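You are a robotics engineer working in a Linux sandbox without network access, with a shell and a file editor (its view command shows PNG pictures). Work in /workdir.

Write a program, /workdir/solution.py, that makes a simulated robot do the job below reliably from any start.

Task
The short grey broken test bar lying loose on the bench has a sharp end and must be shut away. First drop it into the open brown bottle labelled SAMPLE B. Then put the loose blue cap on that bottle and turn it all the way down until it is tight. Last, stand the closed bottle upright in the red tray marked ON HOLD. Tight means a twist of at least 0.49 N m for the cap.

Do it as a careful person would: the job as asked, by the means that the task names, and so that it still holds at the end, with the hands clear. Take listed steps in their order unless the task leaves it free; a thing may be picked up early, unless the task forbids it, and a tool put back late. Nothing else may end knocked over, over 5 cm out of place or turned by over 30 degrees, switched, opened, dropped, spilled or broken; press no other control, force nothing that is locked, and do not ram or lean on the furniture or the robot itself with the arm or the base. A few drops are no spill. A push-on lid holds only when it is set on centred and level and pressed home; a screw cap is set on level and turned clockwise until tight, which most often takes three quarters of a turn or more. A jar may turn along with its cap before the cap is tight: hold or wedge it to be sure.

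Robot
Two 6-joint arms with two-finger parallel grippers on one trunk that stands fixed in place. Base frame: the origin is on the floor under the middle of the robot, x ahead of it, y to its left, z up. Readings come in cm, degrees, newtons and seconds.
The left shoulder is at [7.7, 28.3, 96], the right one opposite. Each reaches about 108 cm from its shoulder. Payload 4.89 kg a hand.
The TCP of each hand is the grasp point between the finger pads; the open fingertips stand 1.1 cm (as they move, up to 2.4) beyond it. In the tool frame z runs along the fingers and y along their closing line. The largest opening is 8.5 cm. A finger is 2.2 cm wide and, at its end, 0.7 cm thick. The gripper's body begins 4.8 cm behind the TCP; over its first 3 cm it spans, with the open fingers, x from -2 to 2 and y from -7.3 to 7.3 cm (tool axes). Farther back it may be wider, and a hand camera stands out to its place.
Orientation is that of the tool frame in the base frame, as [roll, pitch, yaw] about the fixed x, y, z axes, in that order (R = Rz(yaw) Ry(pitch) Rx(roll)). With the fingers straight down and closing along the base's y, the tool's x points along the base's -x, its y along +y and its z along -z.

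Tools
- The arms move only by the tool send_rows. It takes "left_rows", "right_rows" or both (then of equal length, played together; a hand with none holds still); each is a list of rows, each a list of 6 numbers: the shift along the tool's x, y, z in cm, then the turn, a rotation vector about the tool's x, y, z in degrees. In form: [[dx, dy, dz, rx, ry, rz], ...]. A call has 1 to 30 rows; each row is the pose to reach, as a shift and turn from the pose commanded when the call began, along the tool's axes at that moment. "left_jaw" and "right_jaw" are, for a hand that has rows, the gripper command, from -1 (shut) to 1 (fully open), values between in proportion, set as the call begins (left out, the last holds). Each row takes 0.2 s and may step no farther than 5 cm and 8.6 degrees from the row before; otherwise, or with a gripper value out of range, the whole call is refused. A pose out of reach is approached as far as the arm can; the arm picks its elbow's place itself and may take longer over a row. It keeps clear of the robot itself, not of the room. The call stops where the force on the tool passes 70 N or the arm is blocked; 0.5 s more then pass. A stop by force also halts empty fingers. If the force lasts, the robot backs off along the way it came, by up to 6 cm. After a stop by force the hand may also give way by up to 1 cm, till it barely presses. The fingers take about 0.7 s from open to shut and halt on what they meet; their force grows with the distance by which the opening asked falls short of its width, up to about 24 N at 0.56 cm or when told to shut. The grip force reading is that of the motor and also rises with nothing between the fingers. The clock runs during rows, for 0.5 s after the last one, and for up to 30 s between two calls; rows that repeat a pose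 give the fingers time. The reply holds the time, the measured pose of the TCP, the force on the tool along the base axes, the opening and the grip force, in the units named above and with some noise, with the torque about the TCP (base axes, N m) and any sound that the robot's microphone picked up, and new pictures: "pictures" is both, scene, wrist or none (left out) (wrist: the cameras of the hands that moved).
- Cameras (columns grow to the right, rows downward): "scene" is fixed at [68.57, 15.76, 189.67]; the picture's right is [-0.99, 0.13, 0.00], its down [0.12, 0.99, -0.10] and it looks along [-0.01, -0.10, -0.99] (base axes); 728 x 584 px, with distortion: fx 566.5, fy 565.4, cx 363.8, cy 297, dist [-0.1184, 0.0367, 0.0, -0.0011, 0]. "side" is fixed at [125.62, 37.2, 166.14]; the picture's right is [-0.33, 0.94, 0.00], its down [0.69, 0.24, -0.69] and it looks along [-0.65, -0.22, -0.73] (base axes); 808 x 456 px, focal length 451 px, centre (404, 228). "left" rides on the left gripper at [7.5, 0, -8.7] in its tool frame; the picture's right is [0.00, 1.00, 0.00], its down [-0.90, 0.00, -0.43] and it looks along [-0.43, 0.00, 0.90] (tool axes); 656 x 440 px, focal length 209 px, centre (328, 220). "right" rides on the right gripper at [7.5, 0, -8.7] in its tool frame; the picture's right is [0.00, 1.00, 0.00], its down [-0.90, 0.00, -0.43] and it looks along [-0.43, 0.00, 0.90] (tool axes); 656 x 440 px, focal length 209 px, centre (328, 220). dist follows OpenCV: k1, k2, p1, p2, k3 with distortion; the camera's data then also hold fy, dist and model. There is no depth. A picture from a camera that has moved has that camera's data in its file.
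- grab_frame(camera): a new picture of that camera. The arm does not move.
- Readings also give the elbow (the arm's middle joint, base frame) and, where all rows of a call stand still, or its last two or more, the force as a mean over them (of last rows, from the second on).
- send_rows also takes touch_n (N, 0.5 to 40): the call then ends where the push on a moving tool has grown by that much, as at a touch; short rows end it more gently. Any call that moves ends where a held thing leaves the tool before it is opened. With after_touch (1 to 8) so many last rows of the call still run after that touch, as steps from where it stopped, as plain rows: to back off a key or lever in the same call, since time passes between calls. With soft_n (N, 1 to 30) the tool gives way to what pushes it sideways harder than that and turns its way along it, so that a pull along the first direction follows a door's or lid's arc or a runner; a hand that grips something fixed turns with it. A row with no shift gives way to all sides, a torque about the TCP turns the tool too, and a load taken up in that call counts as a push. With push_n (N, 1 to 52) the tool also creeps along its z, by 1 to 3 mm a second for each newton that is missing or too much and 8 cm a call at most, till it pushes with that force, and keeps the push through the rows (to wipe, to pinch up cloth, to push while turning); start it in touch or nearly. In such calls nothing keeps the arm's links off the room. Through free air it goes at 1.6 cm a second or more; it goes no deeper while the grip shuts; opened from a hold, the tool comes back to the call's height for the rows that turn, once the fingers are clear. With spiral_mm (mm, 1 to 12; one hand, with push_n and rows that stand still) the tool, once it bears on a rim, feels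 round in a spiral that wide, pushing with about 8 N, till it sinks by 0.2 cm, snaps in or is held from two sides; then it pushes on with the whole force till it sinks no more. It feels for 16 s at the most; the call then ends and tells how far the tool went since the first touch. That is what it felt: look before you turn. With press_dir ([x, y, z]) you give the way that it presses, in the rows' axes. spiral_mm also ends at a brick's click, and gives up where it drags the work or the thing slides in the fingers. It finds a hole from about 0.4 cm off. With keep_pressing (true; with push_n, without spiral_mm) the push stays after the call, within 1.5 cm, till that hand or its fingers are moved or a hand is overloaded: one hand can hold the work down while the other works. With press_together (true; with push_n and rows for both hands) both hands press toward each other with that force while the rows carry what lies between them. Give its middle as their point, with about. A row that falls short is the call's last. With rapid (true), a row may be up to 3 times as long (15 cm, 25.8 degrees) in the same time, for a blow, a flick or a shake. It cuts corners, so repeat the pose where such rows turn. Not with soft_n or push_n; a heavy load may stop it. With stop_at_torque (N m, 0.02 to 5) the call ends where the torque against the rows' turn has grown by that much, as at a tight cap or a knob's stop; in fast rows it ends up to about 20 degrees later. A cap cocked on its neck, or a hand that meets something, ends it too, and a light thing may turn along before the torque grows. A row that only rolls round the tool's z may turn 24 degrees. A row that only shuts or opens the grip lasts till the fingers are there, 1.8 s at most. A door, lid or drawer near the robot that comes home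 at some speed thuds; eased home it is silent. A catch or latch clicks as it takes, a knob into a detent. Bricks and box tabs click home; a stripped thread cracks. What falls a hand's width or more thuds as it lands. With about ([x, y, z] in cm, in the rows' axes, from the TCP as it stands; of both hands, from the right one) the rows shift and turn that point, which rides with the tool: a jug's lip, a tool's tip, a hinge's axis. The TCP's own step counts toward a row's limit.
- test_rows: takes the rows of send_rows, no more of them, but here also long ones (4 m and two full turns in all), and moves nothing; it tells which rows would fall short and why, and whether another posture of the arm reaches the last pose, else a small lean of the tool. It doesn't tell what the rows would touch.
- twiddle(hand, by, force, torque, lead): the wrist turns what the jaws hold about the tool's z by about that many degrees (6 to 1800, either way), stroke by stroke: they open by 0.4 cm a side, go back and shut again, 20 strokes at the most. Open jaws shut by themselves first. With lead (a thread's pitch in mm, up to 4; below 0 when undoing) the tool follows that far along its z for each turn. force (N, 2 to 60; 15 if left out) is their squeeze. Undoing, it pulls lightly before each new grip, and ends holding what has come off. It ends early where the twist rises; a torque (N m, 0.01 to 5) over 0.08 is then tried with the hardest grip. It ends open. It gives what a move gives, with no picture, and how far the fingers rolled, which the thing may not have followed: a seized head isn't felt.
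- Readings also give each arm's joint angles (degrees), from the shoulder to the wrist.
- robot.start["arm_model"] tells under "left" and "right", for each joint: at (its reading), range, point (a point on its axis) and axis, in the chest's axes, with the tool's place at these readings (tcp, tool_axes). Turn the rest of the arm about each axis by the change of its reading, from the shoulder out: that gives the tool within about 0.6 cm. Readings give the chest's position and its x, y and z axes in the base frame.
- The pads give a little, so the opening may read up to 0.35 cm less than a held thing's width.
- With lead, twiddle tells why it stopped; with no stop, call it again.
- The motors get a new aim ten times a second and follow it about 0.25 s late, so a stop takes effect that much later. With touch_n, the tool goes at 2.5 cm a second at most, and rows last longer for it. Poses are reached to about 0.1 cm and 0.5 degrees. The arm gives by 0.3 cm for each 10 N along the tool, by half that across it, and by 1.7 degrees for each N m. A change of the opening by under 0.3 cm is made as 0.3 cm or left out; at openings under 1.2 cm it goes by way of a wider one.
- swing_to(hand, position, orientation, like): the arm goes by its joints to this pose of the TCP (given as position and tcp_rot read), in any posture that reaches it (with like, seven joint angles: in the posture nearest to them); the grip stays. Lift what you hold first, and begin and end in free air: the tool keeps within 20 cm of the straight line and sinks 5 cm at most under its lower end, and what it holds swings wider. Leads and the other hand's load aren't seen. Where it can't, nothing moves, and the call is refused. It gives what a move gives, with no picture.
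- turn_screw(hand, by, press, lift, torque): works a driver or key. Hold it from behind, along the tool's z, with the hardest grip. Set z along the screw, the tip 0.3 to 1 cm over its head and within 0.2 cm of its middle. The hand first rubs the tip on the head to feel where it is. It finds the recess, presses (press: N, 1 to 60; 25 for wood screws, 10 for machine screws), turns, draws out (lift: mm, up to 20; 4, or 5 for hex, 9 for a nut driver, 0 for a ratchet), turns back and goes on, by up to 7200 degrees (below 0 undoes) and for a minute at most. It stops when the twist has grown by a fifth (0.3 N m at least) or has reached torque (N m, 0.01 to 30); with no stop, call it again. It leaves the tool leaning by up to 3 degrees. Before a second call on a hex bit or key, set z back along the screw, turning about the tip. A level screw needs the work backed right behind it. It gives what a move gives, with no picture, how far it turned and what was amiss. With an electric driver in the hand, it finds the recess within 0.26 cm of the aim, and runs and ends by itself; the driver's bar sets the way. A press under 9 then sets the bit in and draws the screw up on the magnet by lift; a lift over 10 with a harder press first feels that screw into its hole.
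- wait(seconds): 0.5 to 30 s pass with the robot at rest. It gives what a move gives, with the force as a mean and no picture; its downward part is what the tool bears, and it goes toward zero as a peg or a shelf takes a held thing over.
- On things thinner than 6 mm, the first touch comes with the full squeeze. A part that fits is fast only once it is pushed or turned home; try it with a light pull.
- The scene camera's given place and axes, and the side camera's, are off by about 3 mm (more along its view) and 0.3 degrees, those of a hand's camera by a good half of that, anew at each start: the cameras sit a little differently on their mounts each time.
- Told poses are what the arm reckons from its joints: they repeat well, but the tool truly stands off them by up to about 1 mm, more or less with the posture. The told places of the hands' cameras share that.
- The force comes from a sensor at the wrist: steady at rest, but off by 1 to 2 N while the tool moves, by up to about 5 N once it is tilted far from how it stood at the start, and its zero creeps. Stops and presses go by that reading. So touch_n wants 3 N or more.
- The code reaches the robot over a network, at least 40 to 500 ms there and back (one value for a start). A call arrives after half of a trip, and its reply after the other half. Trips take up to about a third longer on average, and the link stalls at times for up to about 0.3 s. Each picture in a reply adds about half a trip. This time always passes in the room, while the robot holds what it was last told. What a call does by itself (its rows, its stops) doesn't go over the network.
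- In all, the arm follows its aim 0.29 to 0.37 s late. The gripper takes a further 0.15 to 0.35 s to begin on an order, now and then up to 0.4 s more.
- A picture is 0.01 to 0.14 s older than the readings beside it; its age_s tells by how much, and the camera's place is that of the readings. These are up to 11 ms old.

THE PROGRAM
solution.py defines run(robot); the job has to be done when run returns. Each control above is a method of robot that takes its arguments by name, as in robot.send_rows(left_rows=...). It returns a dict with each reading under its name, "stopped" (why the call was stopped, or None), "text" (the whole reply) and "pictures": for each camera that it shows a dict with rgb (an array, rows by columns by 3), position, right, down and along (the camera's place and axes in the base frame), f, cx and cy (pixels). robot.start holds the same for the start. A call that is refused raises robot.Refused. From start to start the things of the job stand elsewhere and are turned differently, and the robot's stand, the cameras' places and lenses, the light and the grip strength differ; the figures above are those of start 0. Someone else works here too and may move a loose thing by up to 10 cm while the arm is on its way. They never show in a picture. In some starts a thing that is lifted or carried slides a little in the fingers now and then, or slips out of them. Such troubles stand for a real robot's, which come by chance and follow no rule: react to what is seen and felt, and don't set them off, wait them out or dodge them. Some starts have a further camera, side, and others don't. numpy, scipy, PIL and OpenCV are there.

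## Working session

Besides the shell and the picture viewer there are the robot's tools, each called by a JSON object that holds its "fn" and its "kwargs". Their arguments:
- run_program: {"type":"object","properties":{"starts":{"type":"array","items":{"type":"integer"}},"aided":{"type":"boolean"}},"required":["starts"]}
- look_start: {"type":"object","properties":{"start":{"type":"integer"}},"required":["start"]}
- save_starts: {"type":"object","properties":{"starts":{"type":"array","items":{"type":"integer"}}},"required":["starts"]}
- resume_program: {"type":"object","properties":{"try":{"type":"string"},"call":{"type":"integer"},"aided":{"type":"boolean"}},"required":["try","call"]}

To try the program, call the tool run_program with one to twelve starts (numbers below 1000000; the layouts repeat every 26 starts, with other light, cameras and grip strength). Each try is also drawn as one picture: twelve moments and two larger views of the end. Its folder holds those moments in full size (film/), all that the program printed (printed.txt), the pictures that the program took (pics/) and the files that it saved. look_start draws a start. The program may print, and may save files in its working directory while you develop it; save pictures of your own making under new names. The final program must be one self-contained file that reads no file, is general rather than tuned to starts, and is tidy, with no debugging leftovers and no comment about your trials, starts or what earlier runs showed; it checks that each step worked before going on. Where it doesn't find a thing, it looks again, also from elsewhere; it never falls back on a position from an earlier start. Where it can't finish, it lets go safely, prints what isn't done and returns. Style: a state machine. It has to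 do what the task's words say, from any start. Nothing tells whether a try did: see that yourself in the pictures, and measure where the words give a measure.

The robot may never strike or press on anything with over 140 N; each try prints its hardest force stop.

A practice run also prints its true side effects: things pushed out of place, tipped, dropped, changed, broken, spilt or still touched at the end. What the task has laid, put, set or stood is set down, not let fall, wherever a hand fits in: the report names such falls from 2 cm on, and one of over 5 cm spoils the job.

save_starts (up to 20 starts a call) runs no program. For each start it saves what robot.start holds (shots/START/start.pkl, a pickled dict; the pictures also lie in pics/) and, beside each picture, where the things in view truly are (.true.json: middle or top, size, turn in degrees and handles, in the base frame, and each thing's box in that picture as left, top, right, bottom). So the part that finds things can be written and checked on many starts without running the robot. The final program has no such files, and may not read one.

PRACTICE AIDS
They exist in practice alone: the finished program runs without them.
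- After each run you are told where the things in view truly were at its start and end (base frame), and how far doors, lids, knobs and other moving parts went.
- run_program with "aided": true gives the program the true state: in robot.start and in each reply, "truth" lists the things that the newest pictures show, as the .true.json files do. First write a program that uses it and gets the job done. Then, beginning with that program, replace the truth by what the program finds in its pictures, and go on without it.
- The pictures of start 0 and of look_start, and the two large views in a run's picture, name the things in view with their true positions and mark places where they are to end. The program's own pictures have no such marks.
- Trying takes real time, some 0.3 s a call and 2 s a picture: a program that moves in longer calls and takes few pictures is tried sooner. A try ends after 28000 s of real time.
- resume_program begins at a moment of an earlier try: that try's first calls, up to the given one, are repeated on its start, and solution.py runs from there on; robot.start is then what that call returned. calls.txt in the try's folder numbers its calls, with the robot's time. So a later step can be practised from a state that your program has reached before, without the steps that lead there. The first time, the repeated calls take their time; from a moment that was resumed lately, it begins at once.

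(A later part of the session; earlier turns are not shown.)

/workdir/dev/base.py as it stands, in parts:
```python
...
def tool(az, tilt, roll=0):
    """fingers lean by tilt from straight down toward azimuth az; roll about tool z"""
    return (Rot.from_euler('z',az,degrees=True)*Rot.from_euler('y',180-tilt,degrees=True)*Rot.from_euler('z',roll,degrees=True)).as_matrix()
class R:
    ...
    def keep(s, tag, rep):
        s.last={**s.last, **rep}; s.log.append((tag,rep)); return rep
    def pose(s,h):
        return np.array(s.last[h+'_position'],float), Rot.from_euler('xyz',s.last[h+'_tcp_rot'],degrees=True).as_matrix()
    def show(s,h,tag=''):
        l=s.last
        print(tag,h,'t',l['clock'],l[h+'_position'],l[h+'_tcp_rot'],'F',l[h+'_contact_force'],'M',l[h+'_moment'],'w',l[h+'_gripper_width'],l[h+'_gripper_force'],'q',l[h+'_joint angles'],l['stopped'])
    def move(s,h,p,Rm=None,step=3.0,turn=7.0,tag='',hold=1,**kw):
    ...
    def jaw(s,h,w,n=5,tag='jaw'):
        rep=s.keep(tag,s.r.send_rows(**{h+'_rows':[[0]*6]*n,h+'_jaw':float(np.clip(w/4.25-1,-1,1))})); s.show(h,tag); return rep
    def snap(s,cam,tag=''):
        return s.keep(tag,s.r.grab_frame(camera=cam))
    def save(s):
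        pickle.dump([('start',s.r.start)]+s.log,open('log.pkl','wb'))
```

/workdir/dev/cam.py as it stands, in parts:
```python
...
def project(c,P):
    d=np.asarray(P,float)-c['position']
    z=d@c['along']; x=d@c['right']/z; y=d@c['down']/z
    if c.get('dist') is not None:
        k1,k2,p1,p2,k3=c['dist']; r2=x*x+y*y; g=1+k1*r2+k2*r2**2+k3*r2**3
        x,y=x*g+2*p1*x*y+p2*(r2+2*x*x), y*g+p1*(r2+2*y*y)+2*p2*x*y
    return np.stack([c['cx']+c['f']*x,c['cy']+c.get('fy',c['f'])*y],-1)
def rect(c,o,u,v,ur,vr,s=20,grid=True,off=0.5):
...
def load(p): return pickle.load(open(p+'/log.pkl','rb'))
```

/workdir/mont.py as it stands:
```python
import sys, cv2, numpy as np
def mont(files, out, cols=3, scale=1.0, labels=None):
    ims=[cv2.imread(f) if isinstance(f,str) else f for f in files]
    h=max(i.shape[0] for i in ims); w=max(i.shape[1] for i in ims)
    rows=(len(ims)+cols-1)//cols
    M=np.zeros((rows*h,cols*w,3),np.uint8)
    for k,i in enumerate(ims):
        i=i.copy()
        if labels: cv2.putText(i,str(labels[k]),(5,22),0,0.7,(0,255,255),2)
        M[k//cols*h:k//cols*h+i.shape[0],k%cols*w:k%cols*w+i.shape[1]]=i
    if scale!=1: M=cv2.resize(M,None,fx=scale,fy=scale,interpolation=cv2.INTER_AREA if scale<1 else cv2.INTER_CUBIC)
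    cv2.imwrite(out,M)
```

```bash
cd /workdir; grep -v '^\[' runs/005_start0/printed.txt | grep -v "joints allow" | cut -c1-200 | head -16; tail -4 runs/005_start0/calls.txt; cat dev/base.py > solution.py; cat >> solution.py <<'E'
def tr(r):
    rep=r.snap('scene'); 
    for t in rep['truth']:
        if t['name'] in('pulled bar half','lab bottle','cap'): print('   T',t['name'],t['centre'],t['yaw'],t['tilt'],t['foot_top_z'])
def extra(rep): print(*[l for l in rep['text'].split('\n') if not l.startswith(('left_','right_','chest','clock','right joints'))],end=' ')
def run(robot):
    r=R(robot)
    try:
      for st in range(3):
        r.jaw('right',5.6)
        r.keep('back',robot.send_rows(right_rows=[[0,0,0,0,0,-20*(i+1)] for i in range(16)]))
        r.jaw('right',0)
        for k in range(16):
            rep=r.keep('turn',robot.send_rows(right_rows=[[0,0,0,0,0,4*(i+1)] for i in range(5)],push_n=8,stop_at_torque=0.6))
            print(rep['right_position'],rep['right_joint angles'][6],rep['right_contact_force'],rep['right_moment'],rep['left_moment'][2],rep['right_gripper_width'],end=' '); extra(rep); print()
            if rep['stopped'] or rep['right_moment'][2]>0.6: break
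        tr(r)
        if rep['stopped'] or rep['right_moment'][2]>0.6: break
      rep=r.keep('w',robot.wait(seconds=1)); r.show('right'); 
      r.snap('left','l'); r.snap('side','s')
    finally:
        r.save()
E
```

```text
 right t 52.8 [77.0, -5.08, 99.93] [179.9, 0.1, -150.0] F [0.7, -0.3, -0.8] M [0.03, 0.11, -0.01] w 6.83 0.1 q [17.8, 44.4, 0.0, 48.9, 93.3, 89.9, -12.2] None
 right t 58.1 [76.98, -4.95, 100.05] [179.8, 0.0, 0.0] F [-0.1, 0.2, -0.6] M [-0.03, -0.01, -0.01] w 6.83 0.0 q [18.0, 44.6, 0.0, 48.3, 92.8, 90.2, -162.0] None
c right t 60.3 [76.98, -5.0, 82.77] [179.8, 0.0, -0.1] F [0.9, -0.1, -1.0] M [0.01, 0.14, 0.01] w 6.79 0.1 q [17.9, 51.1, 0.0, 62.6, 113.6, 90.2, -162.0] None
jaw right t 62.7 [76.98, -5.0, 82.79] [179.8, 0.0, -0.1] F [1.0, 0.2, -0.7] M [-0.02, 0.15, 0.01] w 4.69 24.0 q [17.9, 51.0, 0.0, 62.6, 113.6, 90.2, -162.0] None
cheld right t 64.9 [76.98, -5.09, 98.98] [179.8, 0.1, -0.1] F [1.1, 0.3, -0.3] M [-0.03, 0.16, -0.02] w 4.69 23.6 q [17.9, 44.6, 0.0, 49.8, 94.4, 90.2, -162.0] None
cover right t 67.3 [68.29, 13.11, 99.06] [-179.9, -0.2, 10.1] F [0.2, -0.6, -0.6] M [0.09, 0.02, -0.01] w 4.69 23.0 q [32.2, 50.5, 0.0, 39.3, 89.9, 90.0, -157.9] None
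   T pulled bar half [68.4, 13.1, 85.5] -20.0 180 [80.5, 90.4]
   T lab bottle [68.3, 13.2, 86.8] -1.0 0 [80.0, 93.6]
   T cap [68.3, 13.1, 97.6] 105.0 0 [96.3, 98.9]
cdown right t 71.8 [68.29, 13.1, 94.77] [180.0, -0.1, 10.1] F [0.6, 0.5, -0.1] M [-0.01, 0.06, 0.0] w 4.69 23.6 q [32.2, 51.0, 0.0, 44.6, 95.7, 90.0, -157.9] stopped in row 18 (right hand): the force 
   T pulled bar half [68.4, 13.1, 85.5] -20.0 180 [80.5, 90.4]
   T lab bottle [68.3, 13.1, 86.8] -1.0 0 [80.0, 93.6]
   T cap [68.3, 13.1, 93.3] 105.0 0 [92.0, 94.7]
stopped in row 18 (right hand): the force on the tool changed by as much as was asked; the commanded pose now lies on the row's line, as far along as the tool got
turn right t 74.0 [68.29, 13.1, 94.73] [179.9, -0.2, -19.8] F [0.7, 0.3, 6.5] M [-0.13, 0.14, 0.04] w 4.69 23.0 q [32.3, 51.1, 0.0, 44.4, 95.6, 90.2, -127.9] None
turn right t 75.7 [68.25, 13.08, 94.7] [-180.0, -0.1, -49.6] F [1.5, 1.0, 5.5] M [-0.37, 0.21, -0.02] w 4.69 23.4 q [32.2, 51.0, 0.0, 44.6, 95.7, 90.1, -98.2] None
44 91.6 s send_rows
45 91.8 s grab_frame
46 92.0 s grab_frame
47 92.2 s grab_frame
```

{"fn": "resume_program", "kwargs": {"try": "005_start0", "call": 45, "aided": true}}

```text
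start 0: the program ran to its end; ended at 114 s after 13 calls; force stops 0; side effects: lab bottle is still touched; lab bottle/cap is still touched; picture: runs/006_start0/film.png
truly, at the start (base frame, cm): pulled bar half middle [75.0, 22.1, 80.8], turned 90.0 degrees; lab bottle middle [68.3, 13.1, 86.8], turned -1.0 degrees; red hold tray middle [93.3, 13.9, 81.5], turned -5.0 degrees
truly, at the end (base frame, cm): lab bottle middle [68.4, 13.1, 86.8], turned -12.0 degrees; red hold tray middle [93.3, 13.9, 81.5], turned -5.0 degrees; cap middle [68.4, 13.1, 92.9], turned 17.0 degrees; third gauging bench drawer middle [77.0, 39.0, 66.5], slid to 0.0 (shut 0.0, open 38.0); inspection card middle [98.0, -3.0, 80.0], turned -94.0 degrees; green accepted tray middle [95.0, 38.0, 81.5], turned -89.0 degrees; fourth gauging bench top drawer middle [77.0, -23.0, 66.5], slid to 0.0 (shut 0.0, open 38.0)
truly, parts that move: third gauging bench drawer slides from 0 (shut) to 380 (open) mm: 0 at the start, 0 to 0 on the way, 0 at the end; fourth gauging bench top drawer slides from 0 (shut) to 380 (open) mm: 0 at the start, 0 to 0 on the way, 0 at the end; fourth gauging bench middle drawer slides from 0 (shut) to 380 (open) mm: 0 at the start, 0 to 0 on the way, 0 at the end
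jaw right t 94.3 [68.31, 13.14, 94.45] [179.9, -0.1, 40.1] F [0.4, 0.2, -0.7] M [-0.03, 0.06, -0.01] w 5.6 0.0 q [32.3, 51.1, 0.0, 44.9, 96.1, 90.0, 172.1] None
jaw right t 100.4 [68.31, 13.12, 94.02] [-179.9, -0.2, 0.1] F [1.0, -0.1, -1.4] M [0.0, 0.06, -0.03] w 4.58 23.6 q [32.2, 51.1, 0.0, 45.4, 96.7, 90.0, -147.9] None
[68.31, 13.12, 94.0] -127.9 [-0.6, -0.8, 8.2] [-0.07, 0.16, 0.04] -0.45 4.58  
[68.3, 13.11, 93.97] -107.8 [-0.8, -0.7, 7.9] [-0.12, 0.16, 0.04] -0.44 4.58  
[68.3, 13.11, 93.95] -87.8 [-0.7, -1.1, 7.9] [-0.03, 0.2, 0.05] -0.58 4.58  
[68.27, 13.09, 93.94] -68.2 [-0.1, -1.2, 7.9] [-0.08, 0.25, 0.24] -0.71 4.58  
[68.34, 13.05, 93.9] -48.5 [1.5, -3.1, 8.4] [-0.04, 0.39, 0.38] -0.76 4.58  
[68.36, 13.09, 93.85] -29.6 [-0.2, -0.7, 8.0] [-0.12, 0.12, 0.95] -1.31 4.65  
   T lab bottle [68.4, 13.1, 86.8] -12.0 0 [80.0, 93.6]
   T cap [68.4, 13.1, 92.9] 17.0 0 [91.6, 94.2]
 right t 114.0 [68.36, 13.09, 93.85] [-179.9, 0.1, -118.3] F [-0.4, -0.8, 8.0] M [-0.09, 0.11, 0.94] w 4.65 22.9 q [32.2, 51.3, 0.0, 45.4, 96.8, 90.0, -29.5] None
```

```bash
cd /workdir; python3 -c "
from mont import *
from dev.cam import *
L=load('runs/006_start0')
for t,r in L[:4]: print(t,r['right_position'],r['right_tcp_rot'],r['right_contact_force'],r['right_gripper_width'],r['stopped'], [l for l in r['text'].split('\n') if not l.startswith(('left_','right_','chest','clock','right joints'))])
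ims=[L[-2][1]['pictures']['left']['rgb'][...,::-1], cv2.resize(L[-1][1]['pictures']['side']['rgb'][110:330,260:588,::-1],None,fx=2,fy=2)]
L=load('runs/004_start0'); D={t:r for t,r in L if r.get('pictures')}
for k in ['pre','held','over','h1']: ims.append(D[k]['pictures']['left']['rgb'][...,::-1])
L=load('runs/005_start0'); D={t:r for t,r in L if r.get('pictures')}
for k in ['cheld','cover','cdown']: ims.append(D[k]['pictures']['right']['rgb'][...,::-1])
mont(ims,'v/a.png',3)
"
```

```text
start [68.31, 13.14, 94.45] [179.9, -0.2, 40.2] [-0.9, -0.8, 7.9] 4.69 None ['taken']
jaw [68.31, 13.14, 94.45] [179.9, -0.1, 40.1] [0.4, 0.2, -0.7] 5.6 None []
back [68.31, 13.12, 94.0] [-179.9, -0.1, 0.2] [0.3, -0.1, -1.5] 5.6 None []
jaw [68.31, 13.12, 94.02] [-179.9, -0.2, 0.1] [1.0, -0.1, -1.4] 4.58 None []
```

View /workdir/v/a.png

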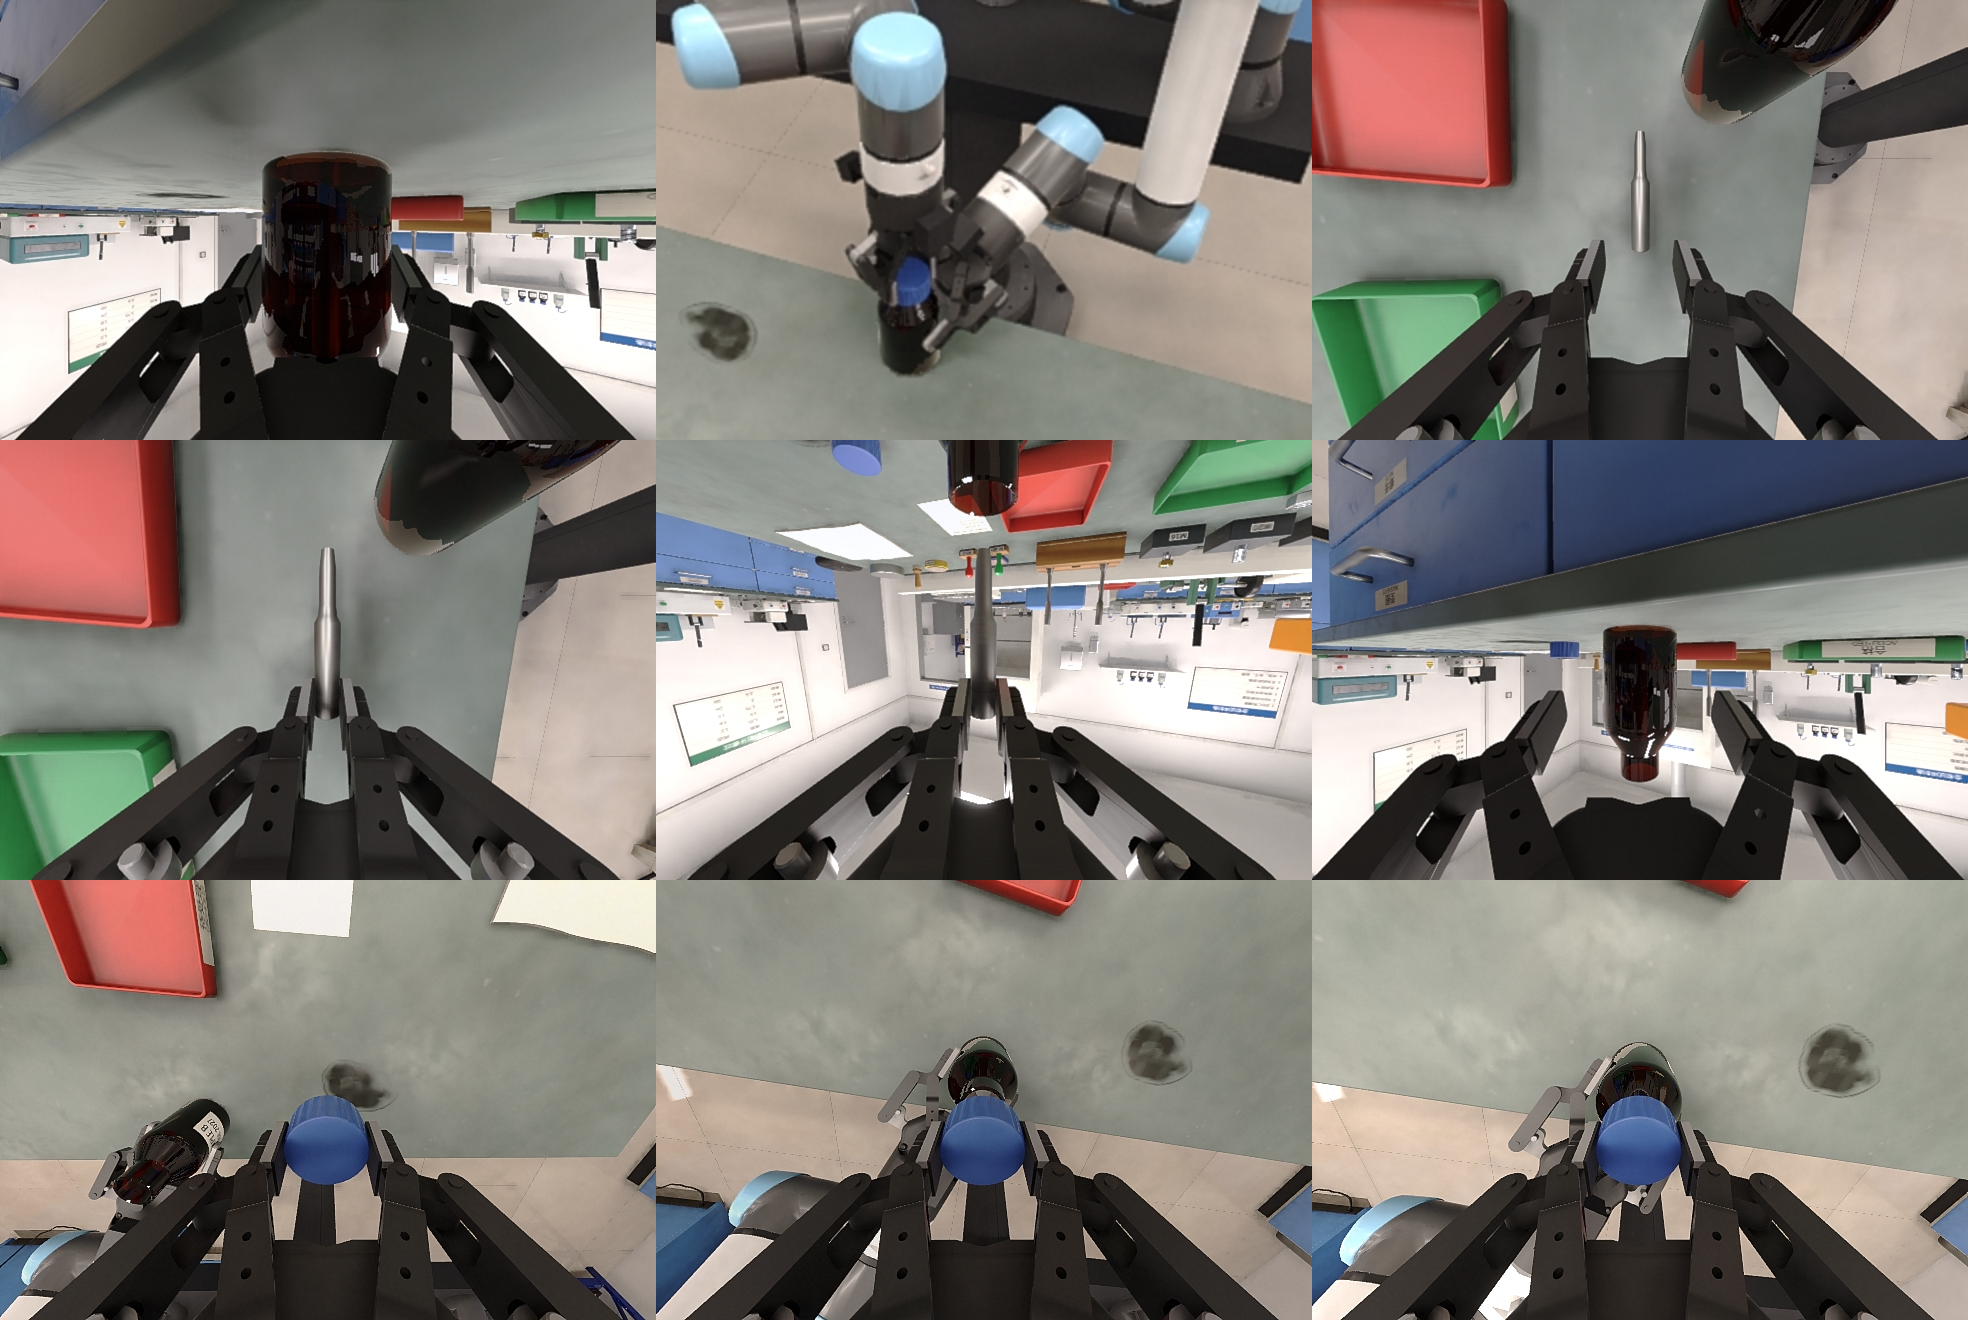

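```bash
cd /workdir; sed -n 24,34p runs/005_start0/calls.txt; cat dev/base.py > solution.py; cat >> solution.py <<'E'
def tr(r):
    rep=r.snap('scene'); 
    for t in rep['truth']:
        if t['name'] in('lab bottle','cap'): print('   T',t['name'],t['centre'],t['yaw'],t['tilt'],t['foot_top_z'],end='')
    print()
def extra(rep): print(*[l for l in rep['text'].split('\n') if not l.startswith(('left_','right_','chest','clock','right joints'))],end=' ')
def run(robot):
    r=R(robot); r.show=lambda *a:None
    b=np.array([68.3,13.1,80]); Rc=tool(30,0,-160)
    try:
      for off in [(0,0),(.15,0),(.25,0),(.35,0),(.5,0),(0,-.15),(0,-.25),(0,-.35),(0,-.5),(-.25,0),(0,.25),(-.8,0)]:
        o=np.array([*off,0])
        r.move('right',b+o+[0,0,17.2],Rc); r.move('right',b+o+[0,0,17.2],Rc)
        rep=r.move('right',b+o+[0,0,14],Rc,touch_n=5,step=0.25)
        print(off,rep['right_position'],rep['right_contact_force'],rep['right_moment'],rep['right_gripper_width'],end=''); tr(r)
        if rep['right_position'][2]>95.5:
            rep=r.keep('sp',robot.send_rows(right_rows=[[0]*6]*3,push_n=8,spiral_mm=8)); print('  spiral',rep['clock'],rep['right_position'],rep['right_contact_force'],end=''); extra(rep); tr(r)
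        p,_=r.pose('right'); r.move('right',[p[0],p[1],97.4],Rc)
        if r.last['right_gripper_width']<4: print('lost'); break
    finally:
        r.save()
E
```

```text
24 48.9 s grab_frame
25 52.8 s send_rows
26 58.1 s send_rows
27 60.3 s send_rows
28 62.7 s send_rows
29 64.9 s send_rows
30 67.3 s send_rows
31 67.6 s grab_frame
32 71.8 s send_rows
33 72.1 s grab_frame
34 74.0 s send_rows
```

{"fn": "resume_program", "kwargs": {"try": "005_start0", "call": 30, "aided": true}}

```text
start 0: the program ran to its end; ended at 240 s after 82 calls; force stops 0; side effects: lab bottle is still touched; lab bottle/cap is still touched; picture: runs/007_start0/film.png
truly, at the start (base frame, cm): pulled bar half middle [75.0, 22.1, 80.8], turned 90.0 degrees; lab bottle middle [68.3, 13.1, 86.8], turned -1.0 degrees; red hold tray middle [93.3, 13.9, 81.5], turned -5.0 degrees
truly, at the end (base frame, cm): pulled bar half middle [69.2, 12.7, 85.5], turned -30.0 degrees; lab bottle middle [68.4, 13.1, 86.8], turned -10.0 degrees; red hold tray middle [93.3, 13.9, 81.5], turned -5.0 degrees; cap middle [66.9, 13.1, 95.5], turned 110.0 degrees; third gauging bench drawer middle [77.0, 39.0, 66.5], slid to 0.0 (shut 0.0, open 38.0); inspection card middle [98.0, -3.0, 80.0], turned -94.0 degrees; green accepted tray middle [95.0, 38.0, 81.5], turned -89.0 degrees; fourth gauging bench top drawer middle [77.0, -23.0, 66.5], slid to 0.0 (shut 0.0, open 38.0)
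truly, parts that move: third gauging bench drawer slides from 0 (shut) to 380 (open) mm: 0 at the start, 0 to 0 on the way, 0 at the end; fourth gauging bench top drawer slides from 0 (shut) to 380 (open) mm: 0 at the start, 0 to 0 on the way, 0 at the end; fourth gauging bench middle drawer slides from 0 (shut) to 380 (open) mm: 0 at the start, 0 to 0 on the way, 0 at the end
0 0 [92.0, 94.7]
(0, -0.35) [68.27, 12.79, 96.34] [0.8, 0.1, 0.1] [-0.04, 0.11, -0.01] 4.69   T lab bottle [68.3, 13.1, 86.8] -5.0 0 [80.0, 93.6]   T cap [68.3, 12.8, 94.9] 105.0 0 [93.6, 96.2]
  spiral 174.0 [68.23, 13.17, 94.79] [0.8, -0.9, 0.1]the right tool went since the first touch: [-0.07, 0.39, -1.55] stopped in row 3 (right hand): it sank and bears again, or is held from two sides; the commanded pose is now the measured one    T lab bottle [68.2, 13.2, 86.8] -5.0 0 [80.0, 93.6]   T cap [68.2, 13.2, 93.4] 105.0 0 [92.0, 94.7]
(0, -0.5) [68.25, 12.6, 96.33] [1.3, -0.3, -0.4] [0.05, 0.16, -0.01] 4.65   T lab bottle [68.3, 13.1, 86.8] -5.0 0 [80.0, 93.6]   T cap [68.2, 12.6, 94.9] 109.0 0 [93.6, 96.2]
  spiral 190.2 [68.32, 13.09, 94.78] [0.1, 0.5, -0.5]the right tool went since the first touch: [0.09, 0.5, -1.55] stopped in row 3 (right hand): it sank and bears again, or is held from two sides; the commanded pose is now the measured one    T lab bottle [68.3, 13.1, 86.8] -6.0 0 [80.0, 93.6]   T cap [68.3, 13.1, 93.4] 109.0 0 [92.0, 94.7]
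(-0.25, 0) [68.05, 13.06, 96.33] [0.5, -0.6, 0.1] [0.09, 0.07, 0.01] 4.65   T lab bottle [68.4, 13.1, 86.8] -6.0 0 [80.0, 93.6]   T cap [68.1, 13.1, 94.9] 109.0 1 [93.6, 96.2]
  spiral 202.8 [68.32, 13.07, 94.77] [1.1, 0.5, 0.0]the right tool went since the first touch: [0.27, -0.01, -1.54] stopped in row 3 (right hand): it sank and bears again, or is held from two sides; the commanded pose is now the measured one    T lab bottle [68.3, 13.1, 86.8] -6.0 0 [80.0, 93.6]   T cap [68.3, 13.1, 93.3] 109.0 0 [92.0, 94.7]
(0, 0.25) [68.3, 13.35, 96.34] [0.6, 0.4, -0.6] [-0.07, 0.1, 0.0] 4.65   T lab bottle [68.4, 13.1, 86.8] -10.0 0 [80.0, 93.6]   T cap [68.3, 13.3, 94.9] 109.0 0 [93.6, 96.2]
  spiral 215.5 [68.49, 13.09, 94.78] [0.1, 0.1, -0.2]the right tool went since the first touch: [0.19, -0.23, -1.55] stopped in row 3 (right hand): it sank and bears again, or is held from two sides; the commanded pose is now the measured one    T lab bottle [68.4, 13.1, 86.8] -10.0 1 [80.0, 93.7]   T cap [68.5, 13.1, 93.4] 109.0 1 [92.0, 94.7]
(-0.8, 0) [67.53, 13.14, 96.39] [0.7, 0.0, 0.2] [0.02, 0.11, -0.01] 4.65   T lab bottle [68.4, 13.1, 86.8] -10.0 1 [80.0, 93.7]   T cap [67.5, 13.1, 95.0] 109.0 0 [93.6, 96.3]
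  spiral 238.9 [66.94, 12.97, 96.34] [2.1, -2.7, 6.9]the right tool went since the first touch: [-0.57, -0.18, -0.05]    T lab bottle [68.3, 13.1, 86.8] -10.0 0 [80.0, 93.6]   T cap [67.0, 13.0, 94.9] 109.0 0 [93.6, 96.2]
```

```bash
cd /workdir; cut -c1-200 runs/007_start0/printed.txt | head -12; python3 -c "
import pickle,numpy as np
from scipy.spatial.transform import Rotation as Rot
from dev.cam import *
from mont import *
np.set_printoptions(precision=2,suppress=True)
ims=[]
for s in range(0,8):
    d=pickle.load(open(f'shots/{s}/start.pkl','rb'))
    for h in ['left','right']:
        c=d['pictures'][h]; R=Rot.from_euler('xyz',d[h+'_tcp_rot'],degrees=True).as_matrix()
        print(s,h,R.T@(c['position']-d[h+'_position']), R.T@c['along']*57.3, (R.T@c['right'])[0]*57.3)
        im=cv2.resize(c['rgb'][240:300,215:440,::-1],None,fx=4,fy=4,interpolation=cv2.INTER_CUBIC)
        for P in [(1.1,4.25,1.1),(1.1,-4.25,1.1),(-1.1,4.25,1.1),(-1.1,-4.25,1.1)]:
            u=project(c,d[h+'_position']+R@P); cv2.circle(im,(int((u[0]-215)*4),int((u[1]-240)*4)),3,(0,0,255),-1)
        ims.append(im)
mont(ims[:8],'v/a.png',2)
"
```

```text
(0, 0) [68.29, 13.12, 94.76] [0.4, 0.5, -0.1] [0.0, 0.04, 0.01] 4.69   T lab bottle [68.3, 13.1, 86.8] -1.0 0 [80.0, 93.6]   T cap [68.3, 13.1, 93.3] 105.0 0 [92.0, 94.6]
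(0.15, 0) [68.43, 13.12, 96.35] [0.5, -0.2, -0.4] [0.03, 0.04, 0.0] 4.69   T lab bottle [68.3, 13.1, 86.8] -2.0 0 [80.0, 93.6]   T cap [68.4, 13.1, 94.9] 105.0 0 [93.6, 96.2]
  spiral 86.4 [68.41, 13.0, 94.79] [0.5, 0.5, -0.2]the right tool went since the first touch: [-0.01, -0.13, -1.52] stopped in row 3 (right hand): it sank and bears again, or is held from two sides; t
(0.25, 0) [68.56, 13.11, 96.34] [0.8, 0.1, -0.6] [0.0, 0.12, -0.01] 4.69   T lab bottle [68.3, 13.1, 86.8] -2.0 0 [80.0, 93.6]   T cap [68.6, 13.1, 94.9] 105.0 0 [93.6, 96.2]
  spiral 102.0 [68.25, 13.12, 94.78] [0.8, -0.3, -0.5]the right tool went since the first touch: [-0.3, 0.02, -1.55] stopped in row 3 (right hand): it sank and bears again, or is held from two sides; 
(0.35, 0) [68.63, 13.17, 96.35] [1.0, 0.1, -0.3] [0.0, 0.16, -0.01] 4.69   T lab bottle [68.3, 13.1, 86.8] -3.0 0 [80.0, 93.6]   T cap [68.6, 13.2, 94.9] 105.0 0 [93.6, 96.2]
  spiral 116.8 [68.27, 13.16, 94.76] [0.6, -0.3, -0.6]the right tool went since the first touch: [-0.36, 0.0, -1.55] stopped in row 3 (right hand): it sank and bears again, or is held from two sides; 
(0.5, 0) [68.78, 13.09, 96.38] [0.2, 0.0, -0.4] [0.0, 0.05, -0.01] 4.69   T lab bottle [68.3, 13.1, 86.8] -3.0 0 [80.0, 93.6]   T cap [68.8, 13.1, 94.9] 105.0 1 [93.6, 96.3]
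  spiral 135.0 [68.26, 13.14, 94.75] [0.6, -0.2, 0.1]the right tool went since the first touch: [-0.51, 0.04, -1.59] stopped in row 3 (right hand): it sank and bears again, or is held from two sides; 
(0, -0.15) [68.28, 12.93, 96.32] [0.1, -0.3, 0.4] [0.02, -0.03, -0.01] 4.69   T lab bottle [68.3, 13.1, 86.8] -4.0 0 [80.0, 93.6]   T cap [68.3, 12.9, 94.9] 105.0 0 [93.6, 96.2]
  spiral 147.3 [68.25, 13.16, 94.76] [0.6, -0.8, 0.9]the right tool went since the first touch: [-0.03, 0.21, -1.55] stopped in row 3 (right hand): it sank and bears again, or is held from two sides; 
(0, -0.25) [68.24, 12.86, 96.34] [0.5, 0.5, 0.0] [-0.09, 0.09, 0.0] 4.69   T lab bottle [68.3, 13.1, 86.8] -4.0 0 [80.0, 93.6]   T cap [68.2, 12.9, 94.9] 105.0 0 [93.6, 96.2]
0 left [ 7.57  0.01 -8.72] [-24.64   0.08  51.73] 0.06876000000000701
0 right [ 7.37 -0.13 -8.76] [-24.64   0.    51.73] 0.014572486399557483
1 left [ 7.5  -0.07 -8.74] [-24.68   0.01  51.72] -0.034380000000007016
1 right [ 7.48  0.15 -8.74] [-24.62   0.    51.75] -0.022920000000007018
2 left [ 7.45  0.03 -8.73] [-24.69  -0.1   51.71] -0.15480906461678992
2 right [ 7.65  0.01 -8.74] [-24.68  -0.05  51.71] -0.177630000000007
3 left [ 7.49 -0.05 -8.74] [-24.65   0.03  51.72] 0.017190000000007016
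3 right [ 7.39  0.13 -8.7 ] [-24.67   0.05  51.72] 0.022920000000007018
4 left [ 7.52  0.07 -8.71] [-24.75   0.05  51.68] 0.045899934570931715
4 right [ 7.66 -0.07 -8.74] [-24.72   0.05  51.69] 0.09738985017305717
5 left [ 7.56  0.01 -8.73] [-24.67  -0.03  51.71] 0.022999970943152346
5 right [ 7.48 -0.14 -8.77] [-24.65   0.    51.73] 0.022949967285455328
6 left [ 7.44  0.02 -8.71] [-24.71   0.1   51.7 ] -0.014057446275276811
6 right [ 7.65  0.05 -8.75] [-24.68   0.11  51.71] 7.017226159114334e-15
7 left [ 7.55  0.01 -8.72] [-24.71   0.02  51.7 ] -0.011459999999992983
7 right [ 7.46 -0.15 -8.74] [-24.68  -0.04  51.71] -0.051569999999992976
```

View /workdir/v/a.png

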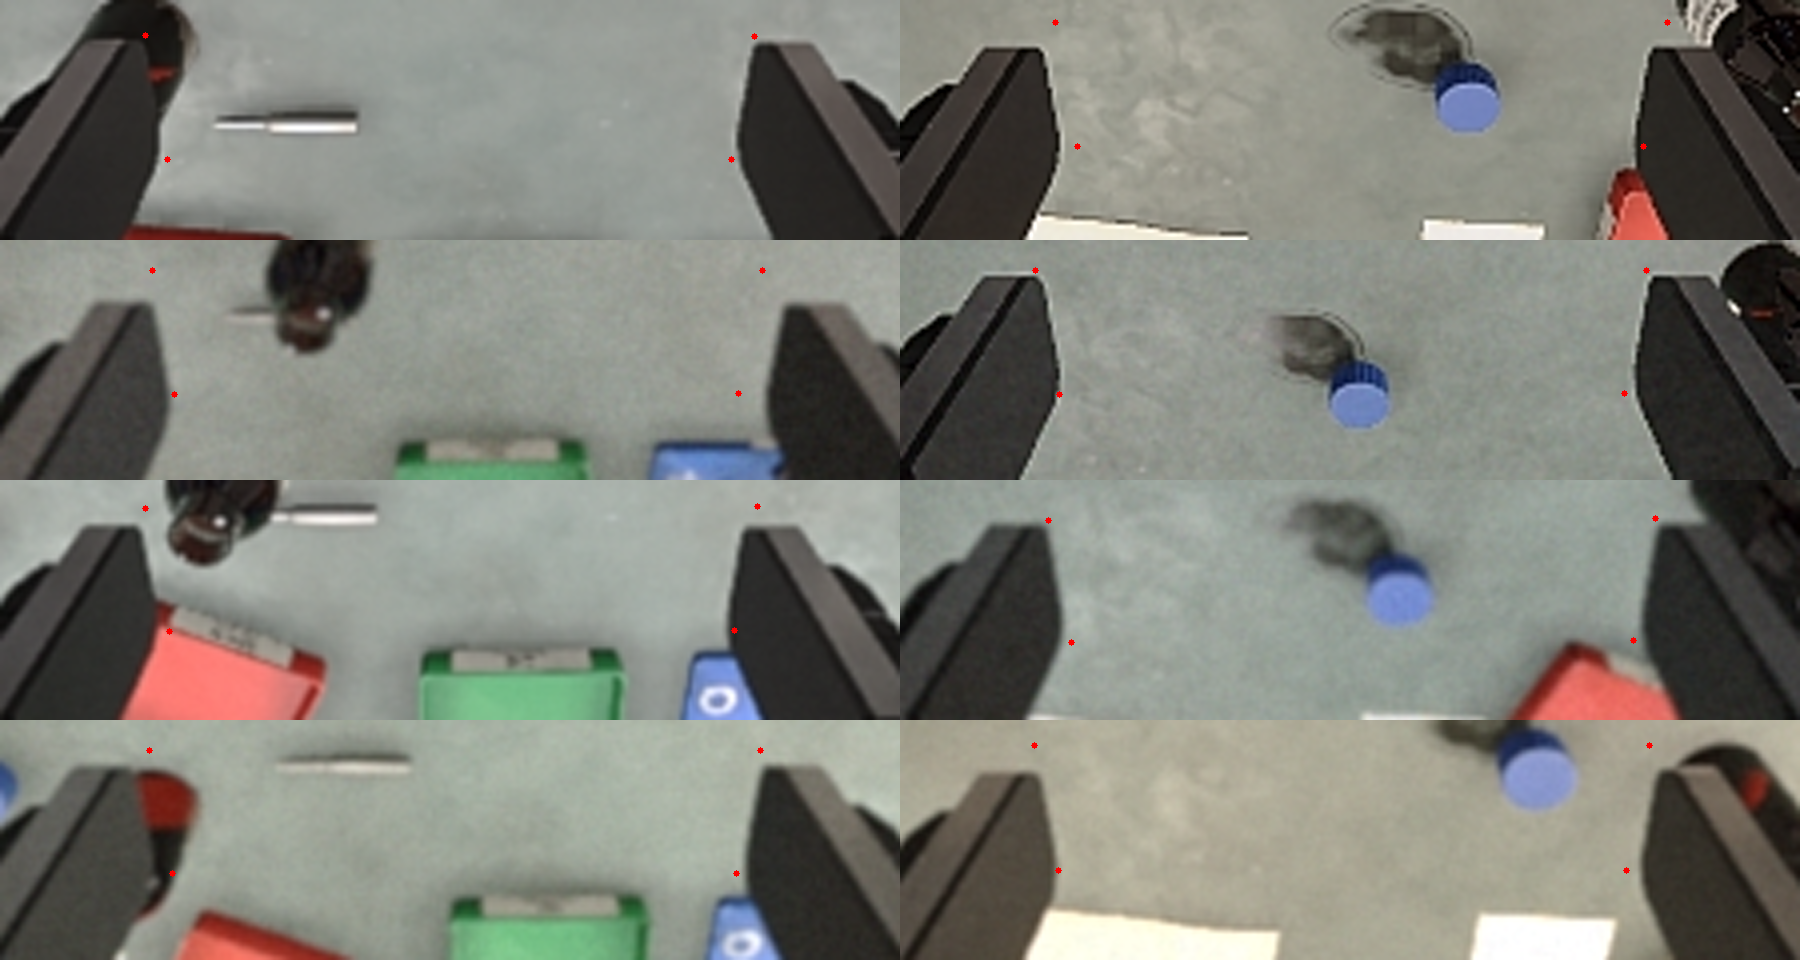

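```bash
cd /workdir; cat > dev/stats.py <<'E'
import sys; sys.path.insert(0,'.')
import pickle, json, glob, numpy as np, cv2
from dev.cam import *
from mont import mont
np.set_printoptions(precision=2,suppress=True,linewidth=200)
def truth(s):
    th={}
    for f in glob.glob(f'shots/{s}/pics/*.true.json'):
        for t in json.load(open(f))['things']: th[t['name']]=t
    return th
if __name__=='__main__':
  ims=[];lab=[]
  for s in range(0,40):
    d=pickle.load(open(f'shots/{s}/start.pkl','rb')); T=truth(s); c=d['pictures']['scene']
    bar=np.array(T['pulled bar half']['centre']); cap=bar+[2,-27,0]; cap[2]=82.6
    im=cv2.GaussianBlur(c['rgb'].astype(np.float32),(0,0),1.5)
    def at(p):
        u=project(c,p); return im[int(np.clip(u[1],0,583)),int(np.clip(u[0],0,727))]
    bench=np.median([at(bar+[a,b,-.8]) for a in(-6,-3,3,6) for b in (-8,-4,0,4,8)],0)
    def f(p):
        l=np.log((at(p)+8)/(bench+8)); return np.array([l.mean(),l[0]-l[1],l[2]-(l[0]+l[1])/2])
    if s%3==0: print(s,bench.round(),'cap',f(cap),'tray',f(np.array(T['red hold tray']['centre'])),'floor',f([45,10,0]),'stain',f(cap+[-4.5,-3.5,-2.6]),'bot',f(np.array(T['lab bottle']['centre'])+[2.6,0,3]),'bar',f(bar+[0,2,0]))
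    ims.append(rect(c,bar,[1,0,0],[0,1,0],(-3,3),(-7,7),15,False)); lab.append(s)
  mont(ims,'v/a.png',20,1,lab)
E
python3 dev/stats.py
```

```text
0 [176. 177. 170.] cap [-0.07 -0.1   0.4 ] tray [-0.1   0.63 -0.34] floor [-0.1   0.07 -0.06] stain [-0.78  0.03 -0.08] bot [-1.58  0.59 -0.38] bar [ 0.03  0.05 -0.03]
3 [132. 133. 122.] cap [ 0.03 -0.07  0.38] tray [-0.08  0.68 -0.36] floor [-0.06 -0.01 -0.  ] stain [0.07 0.05 0.  ] bot [-1.77  0.74 -0.52] bar [-0.04  0.05 -0.03]
6 [151. 156. 145.] cap [-0.03 -0.1   0.39] tray [-0.07  0.63 -0.34] floor [-0.11 -0.02  0.  ] stain [-0.37  0.04 -0.02] bot [-1.83  0.13 -0.17] bar [ 0.08  0.05 -0.02]
9 [141. 149. 142.] cap [-0.03 -0.1   0.4 ] tray [-0.11  0.68 -0.39] floor [-0.03  0.07 -0.07] stain [-0.82  0.01 -0.06] bot [-1.39  0.32 -0.3 ] bar [-0.    0.03 -0.02]
12 [149. 151. 147.] cap [-0.04 -0.13  0.43] tray [-0.06  0.65 -0.36] floor [-0.08 -0.01 -0.01] stain [-0.82  0.03 -0.07] bot [-1.81  0.2  -0.29] bar [ 0.05  0.04 -0.01]
15 [151. 148. 132.] cap [-0.05 -0.08  0.37] tray [-0.17  0.71 -0.42] floor [-0.11  0.08 -0.06] stain [-0.73  0.06 -0.08] bot [-1.48  0.21 -0.18] bar [-0.2   0.04 -0.03]
18 [148. 153. 147.] cap [-0.05 -0.09  0.39] tray [-0.05  0.6  -0.32] floor [-0.07  0.08 -0.07] stain [-0.7   0.04 -0.07] bot [-1.48  0.27 -0.24] bar [-0.07  0.05 -0.04]
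21 [144. 148. 142.] cap [-0.05 -0.09  0.41] tray [-0.06  0.6  -0.3 ] floor [ 0.01  0.08 -0.07] stain [-0.75  0.01 -0.05] bot [-0.93  0.02 -0.04] bar [ 0.05  0.04 -0.02]
24 [121. 121. 112.] cap [ 0.01 -0.08  0.38] tray [-0.07  0.68 -0.39] floor [-0.08 -0.02  0.  ] stain [-0.13  0.06 -0.02] bot [-1.97  0.54 -0.33] bar [-0.25  0.06 -0.06]
27 [153. 157. 146.] cap [-0.   -0.09  0.38] tray [-0.15  0.75 -0.47] floor [-0.16  0.06 -0.07] stain [-0.37  0.06 -0.06] bot [-1.91 -0.07 -0.23] bar [ 0.14  0.05 -0.03]
30 [149. 140. 128.] cap [-0.05 -0.09  0.37] tray [-0.27  0.79 -0.49] floor [-0.    0.07 -0.06] stain [-0.49  0.05 -0.06] bot [-0.28  0.07 -0.08] bar [-0.44  0.02 -0.03]
33 [142. 148. 143.] cap [ 0.04 -0.06  0.33] tray [-0.11  0.66 -0.38] floor [-0.07  0.07 -0.07] stain [-0.28  0.04 -0.02] bot [-1.37  0.3  -0.22] bar [-0.03  0.04 -0.03]
36 [138. 138. 131.] cap [-0.03 -0.08  0.39] tray [-0.03  0.62 -0.32] floor [-0.19 -0.01 -0.  ] stain [-0.59  0.05 -0.06] bot [-1.87  0.2  -0.17] bar [ 0.12  0.05 -0.02]
39 [131. 136. 128.] cap [-0.02 -0.11  0.39] tray [-0.1   0.63 -0.36] floor [-0.07  0.03 -0.05] stain [-0.67  0.02 -0.06] bot [-1.32  0.1  -0.17] bar [ 0.06  0.04 -0.02]
```

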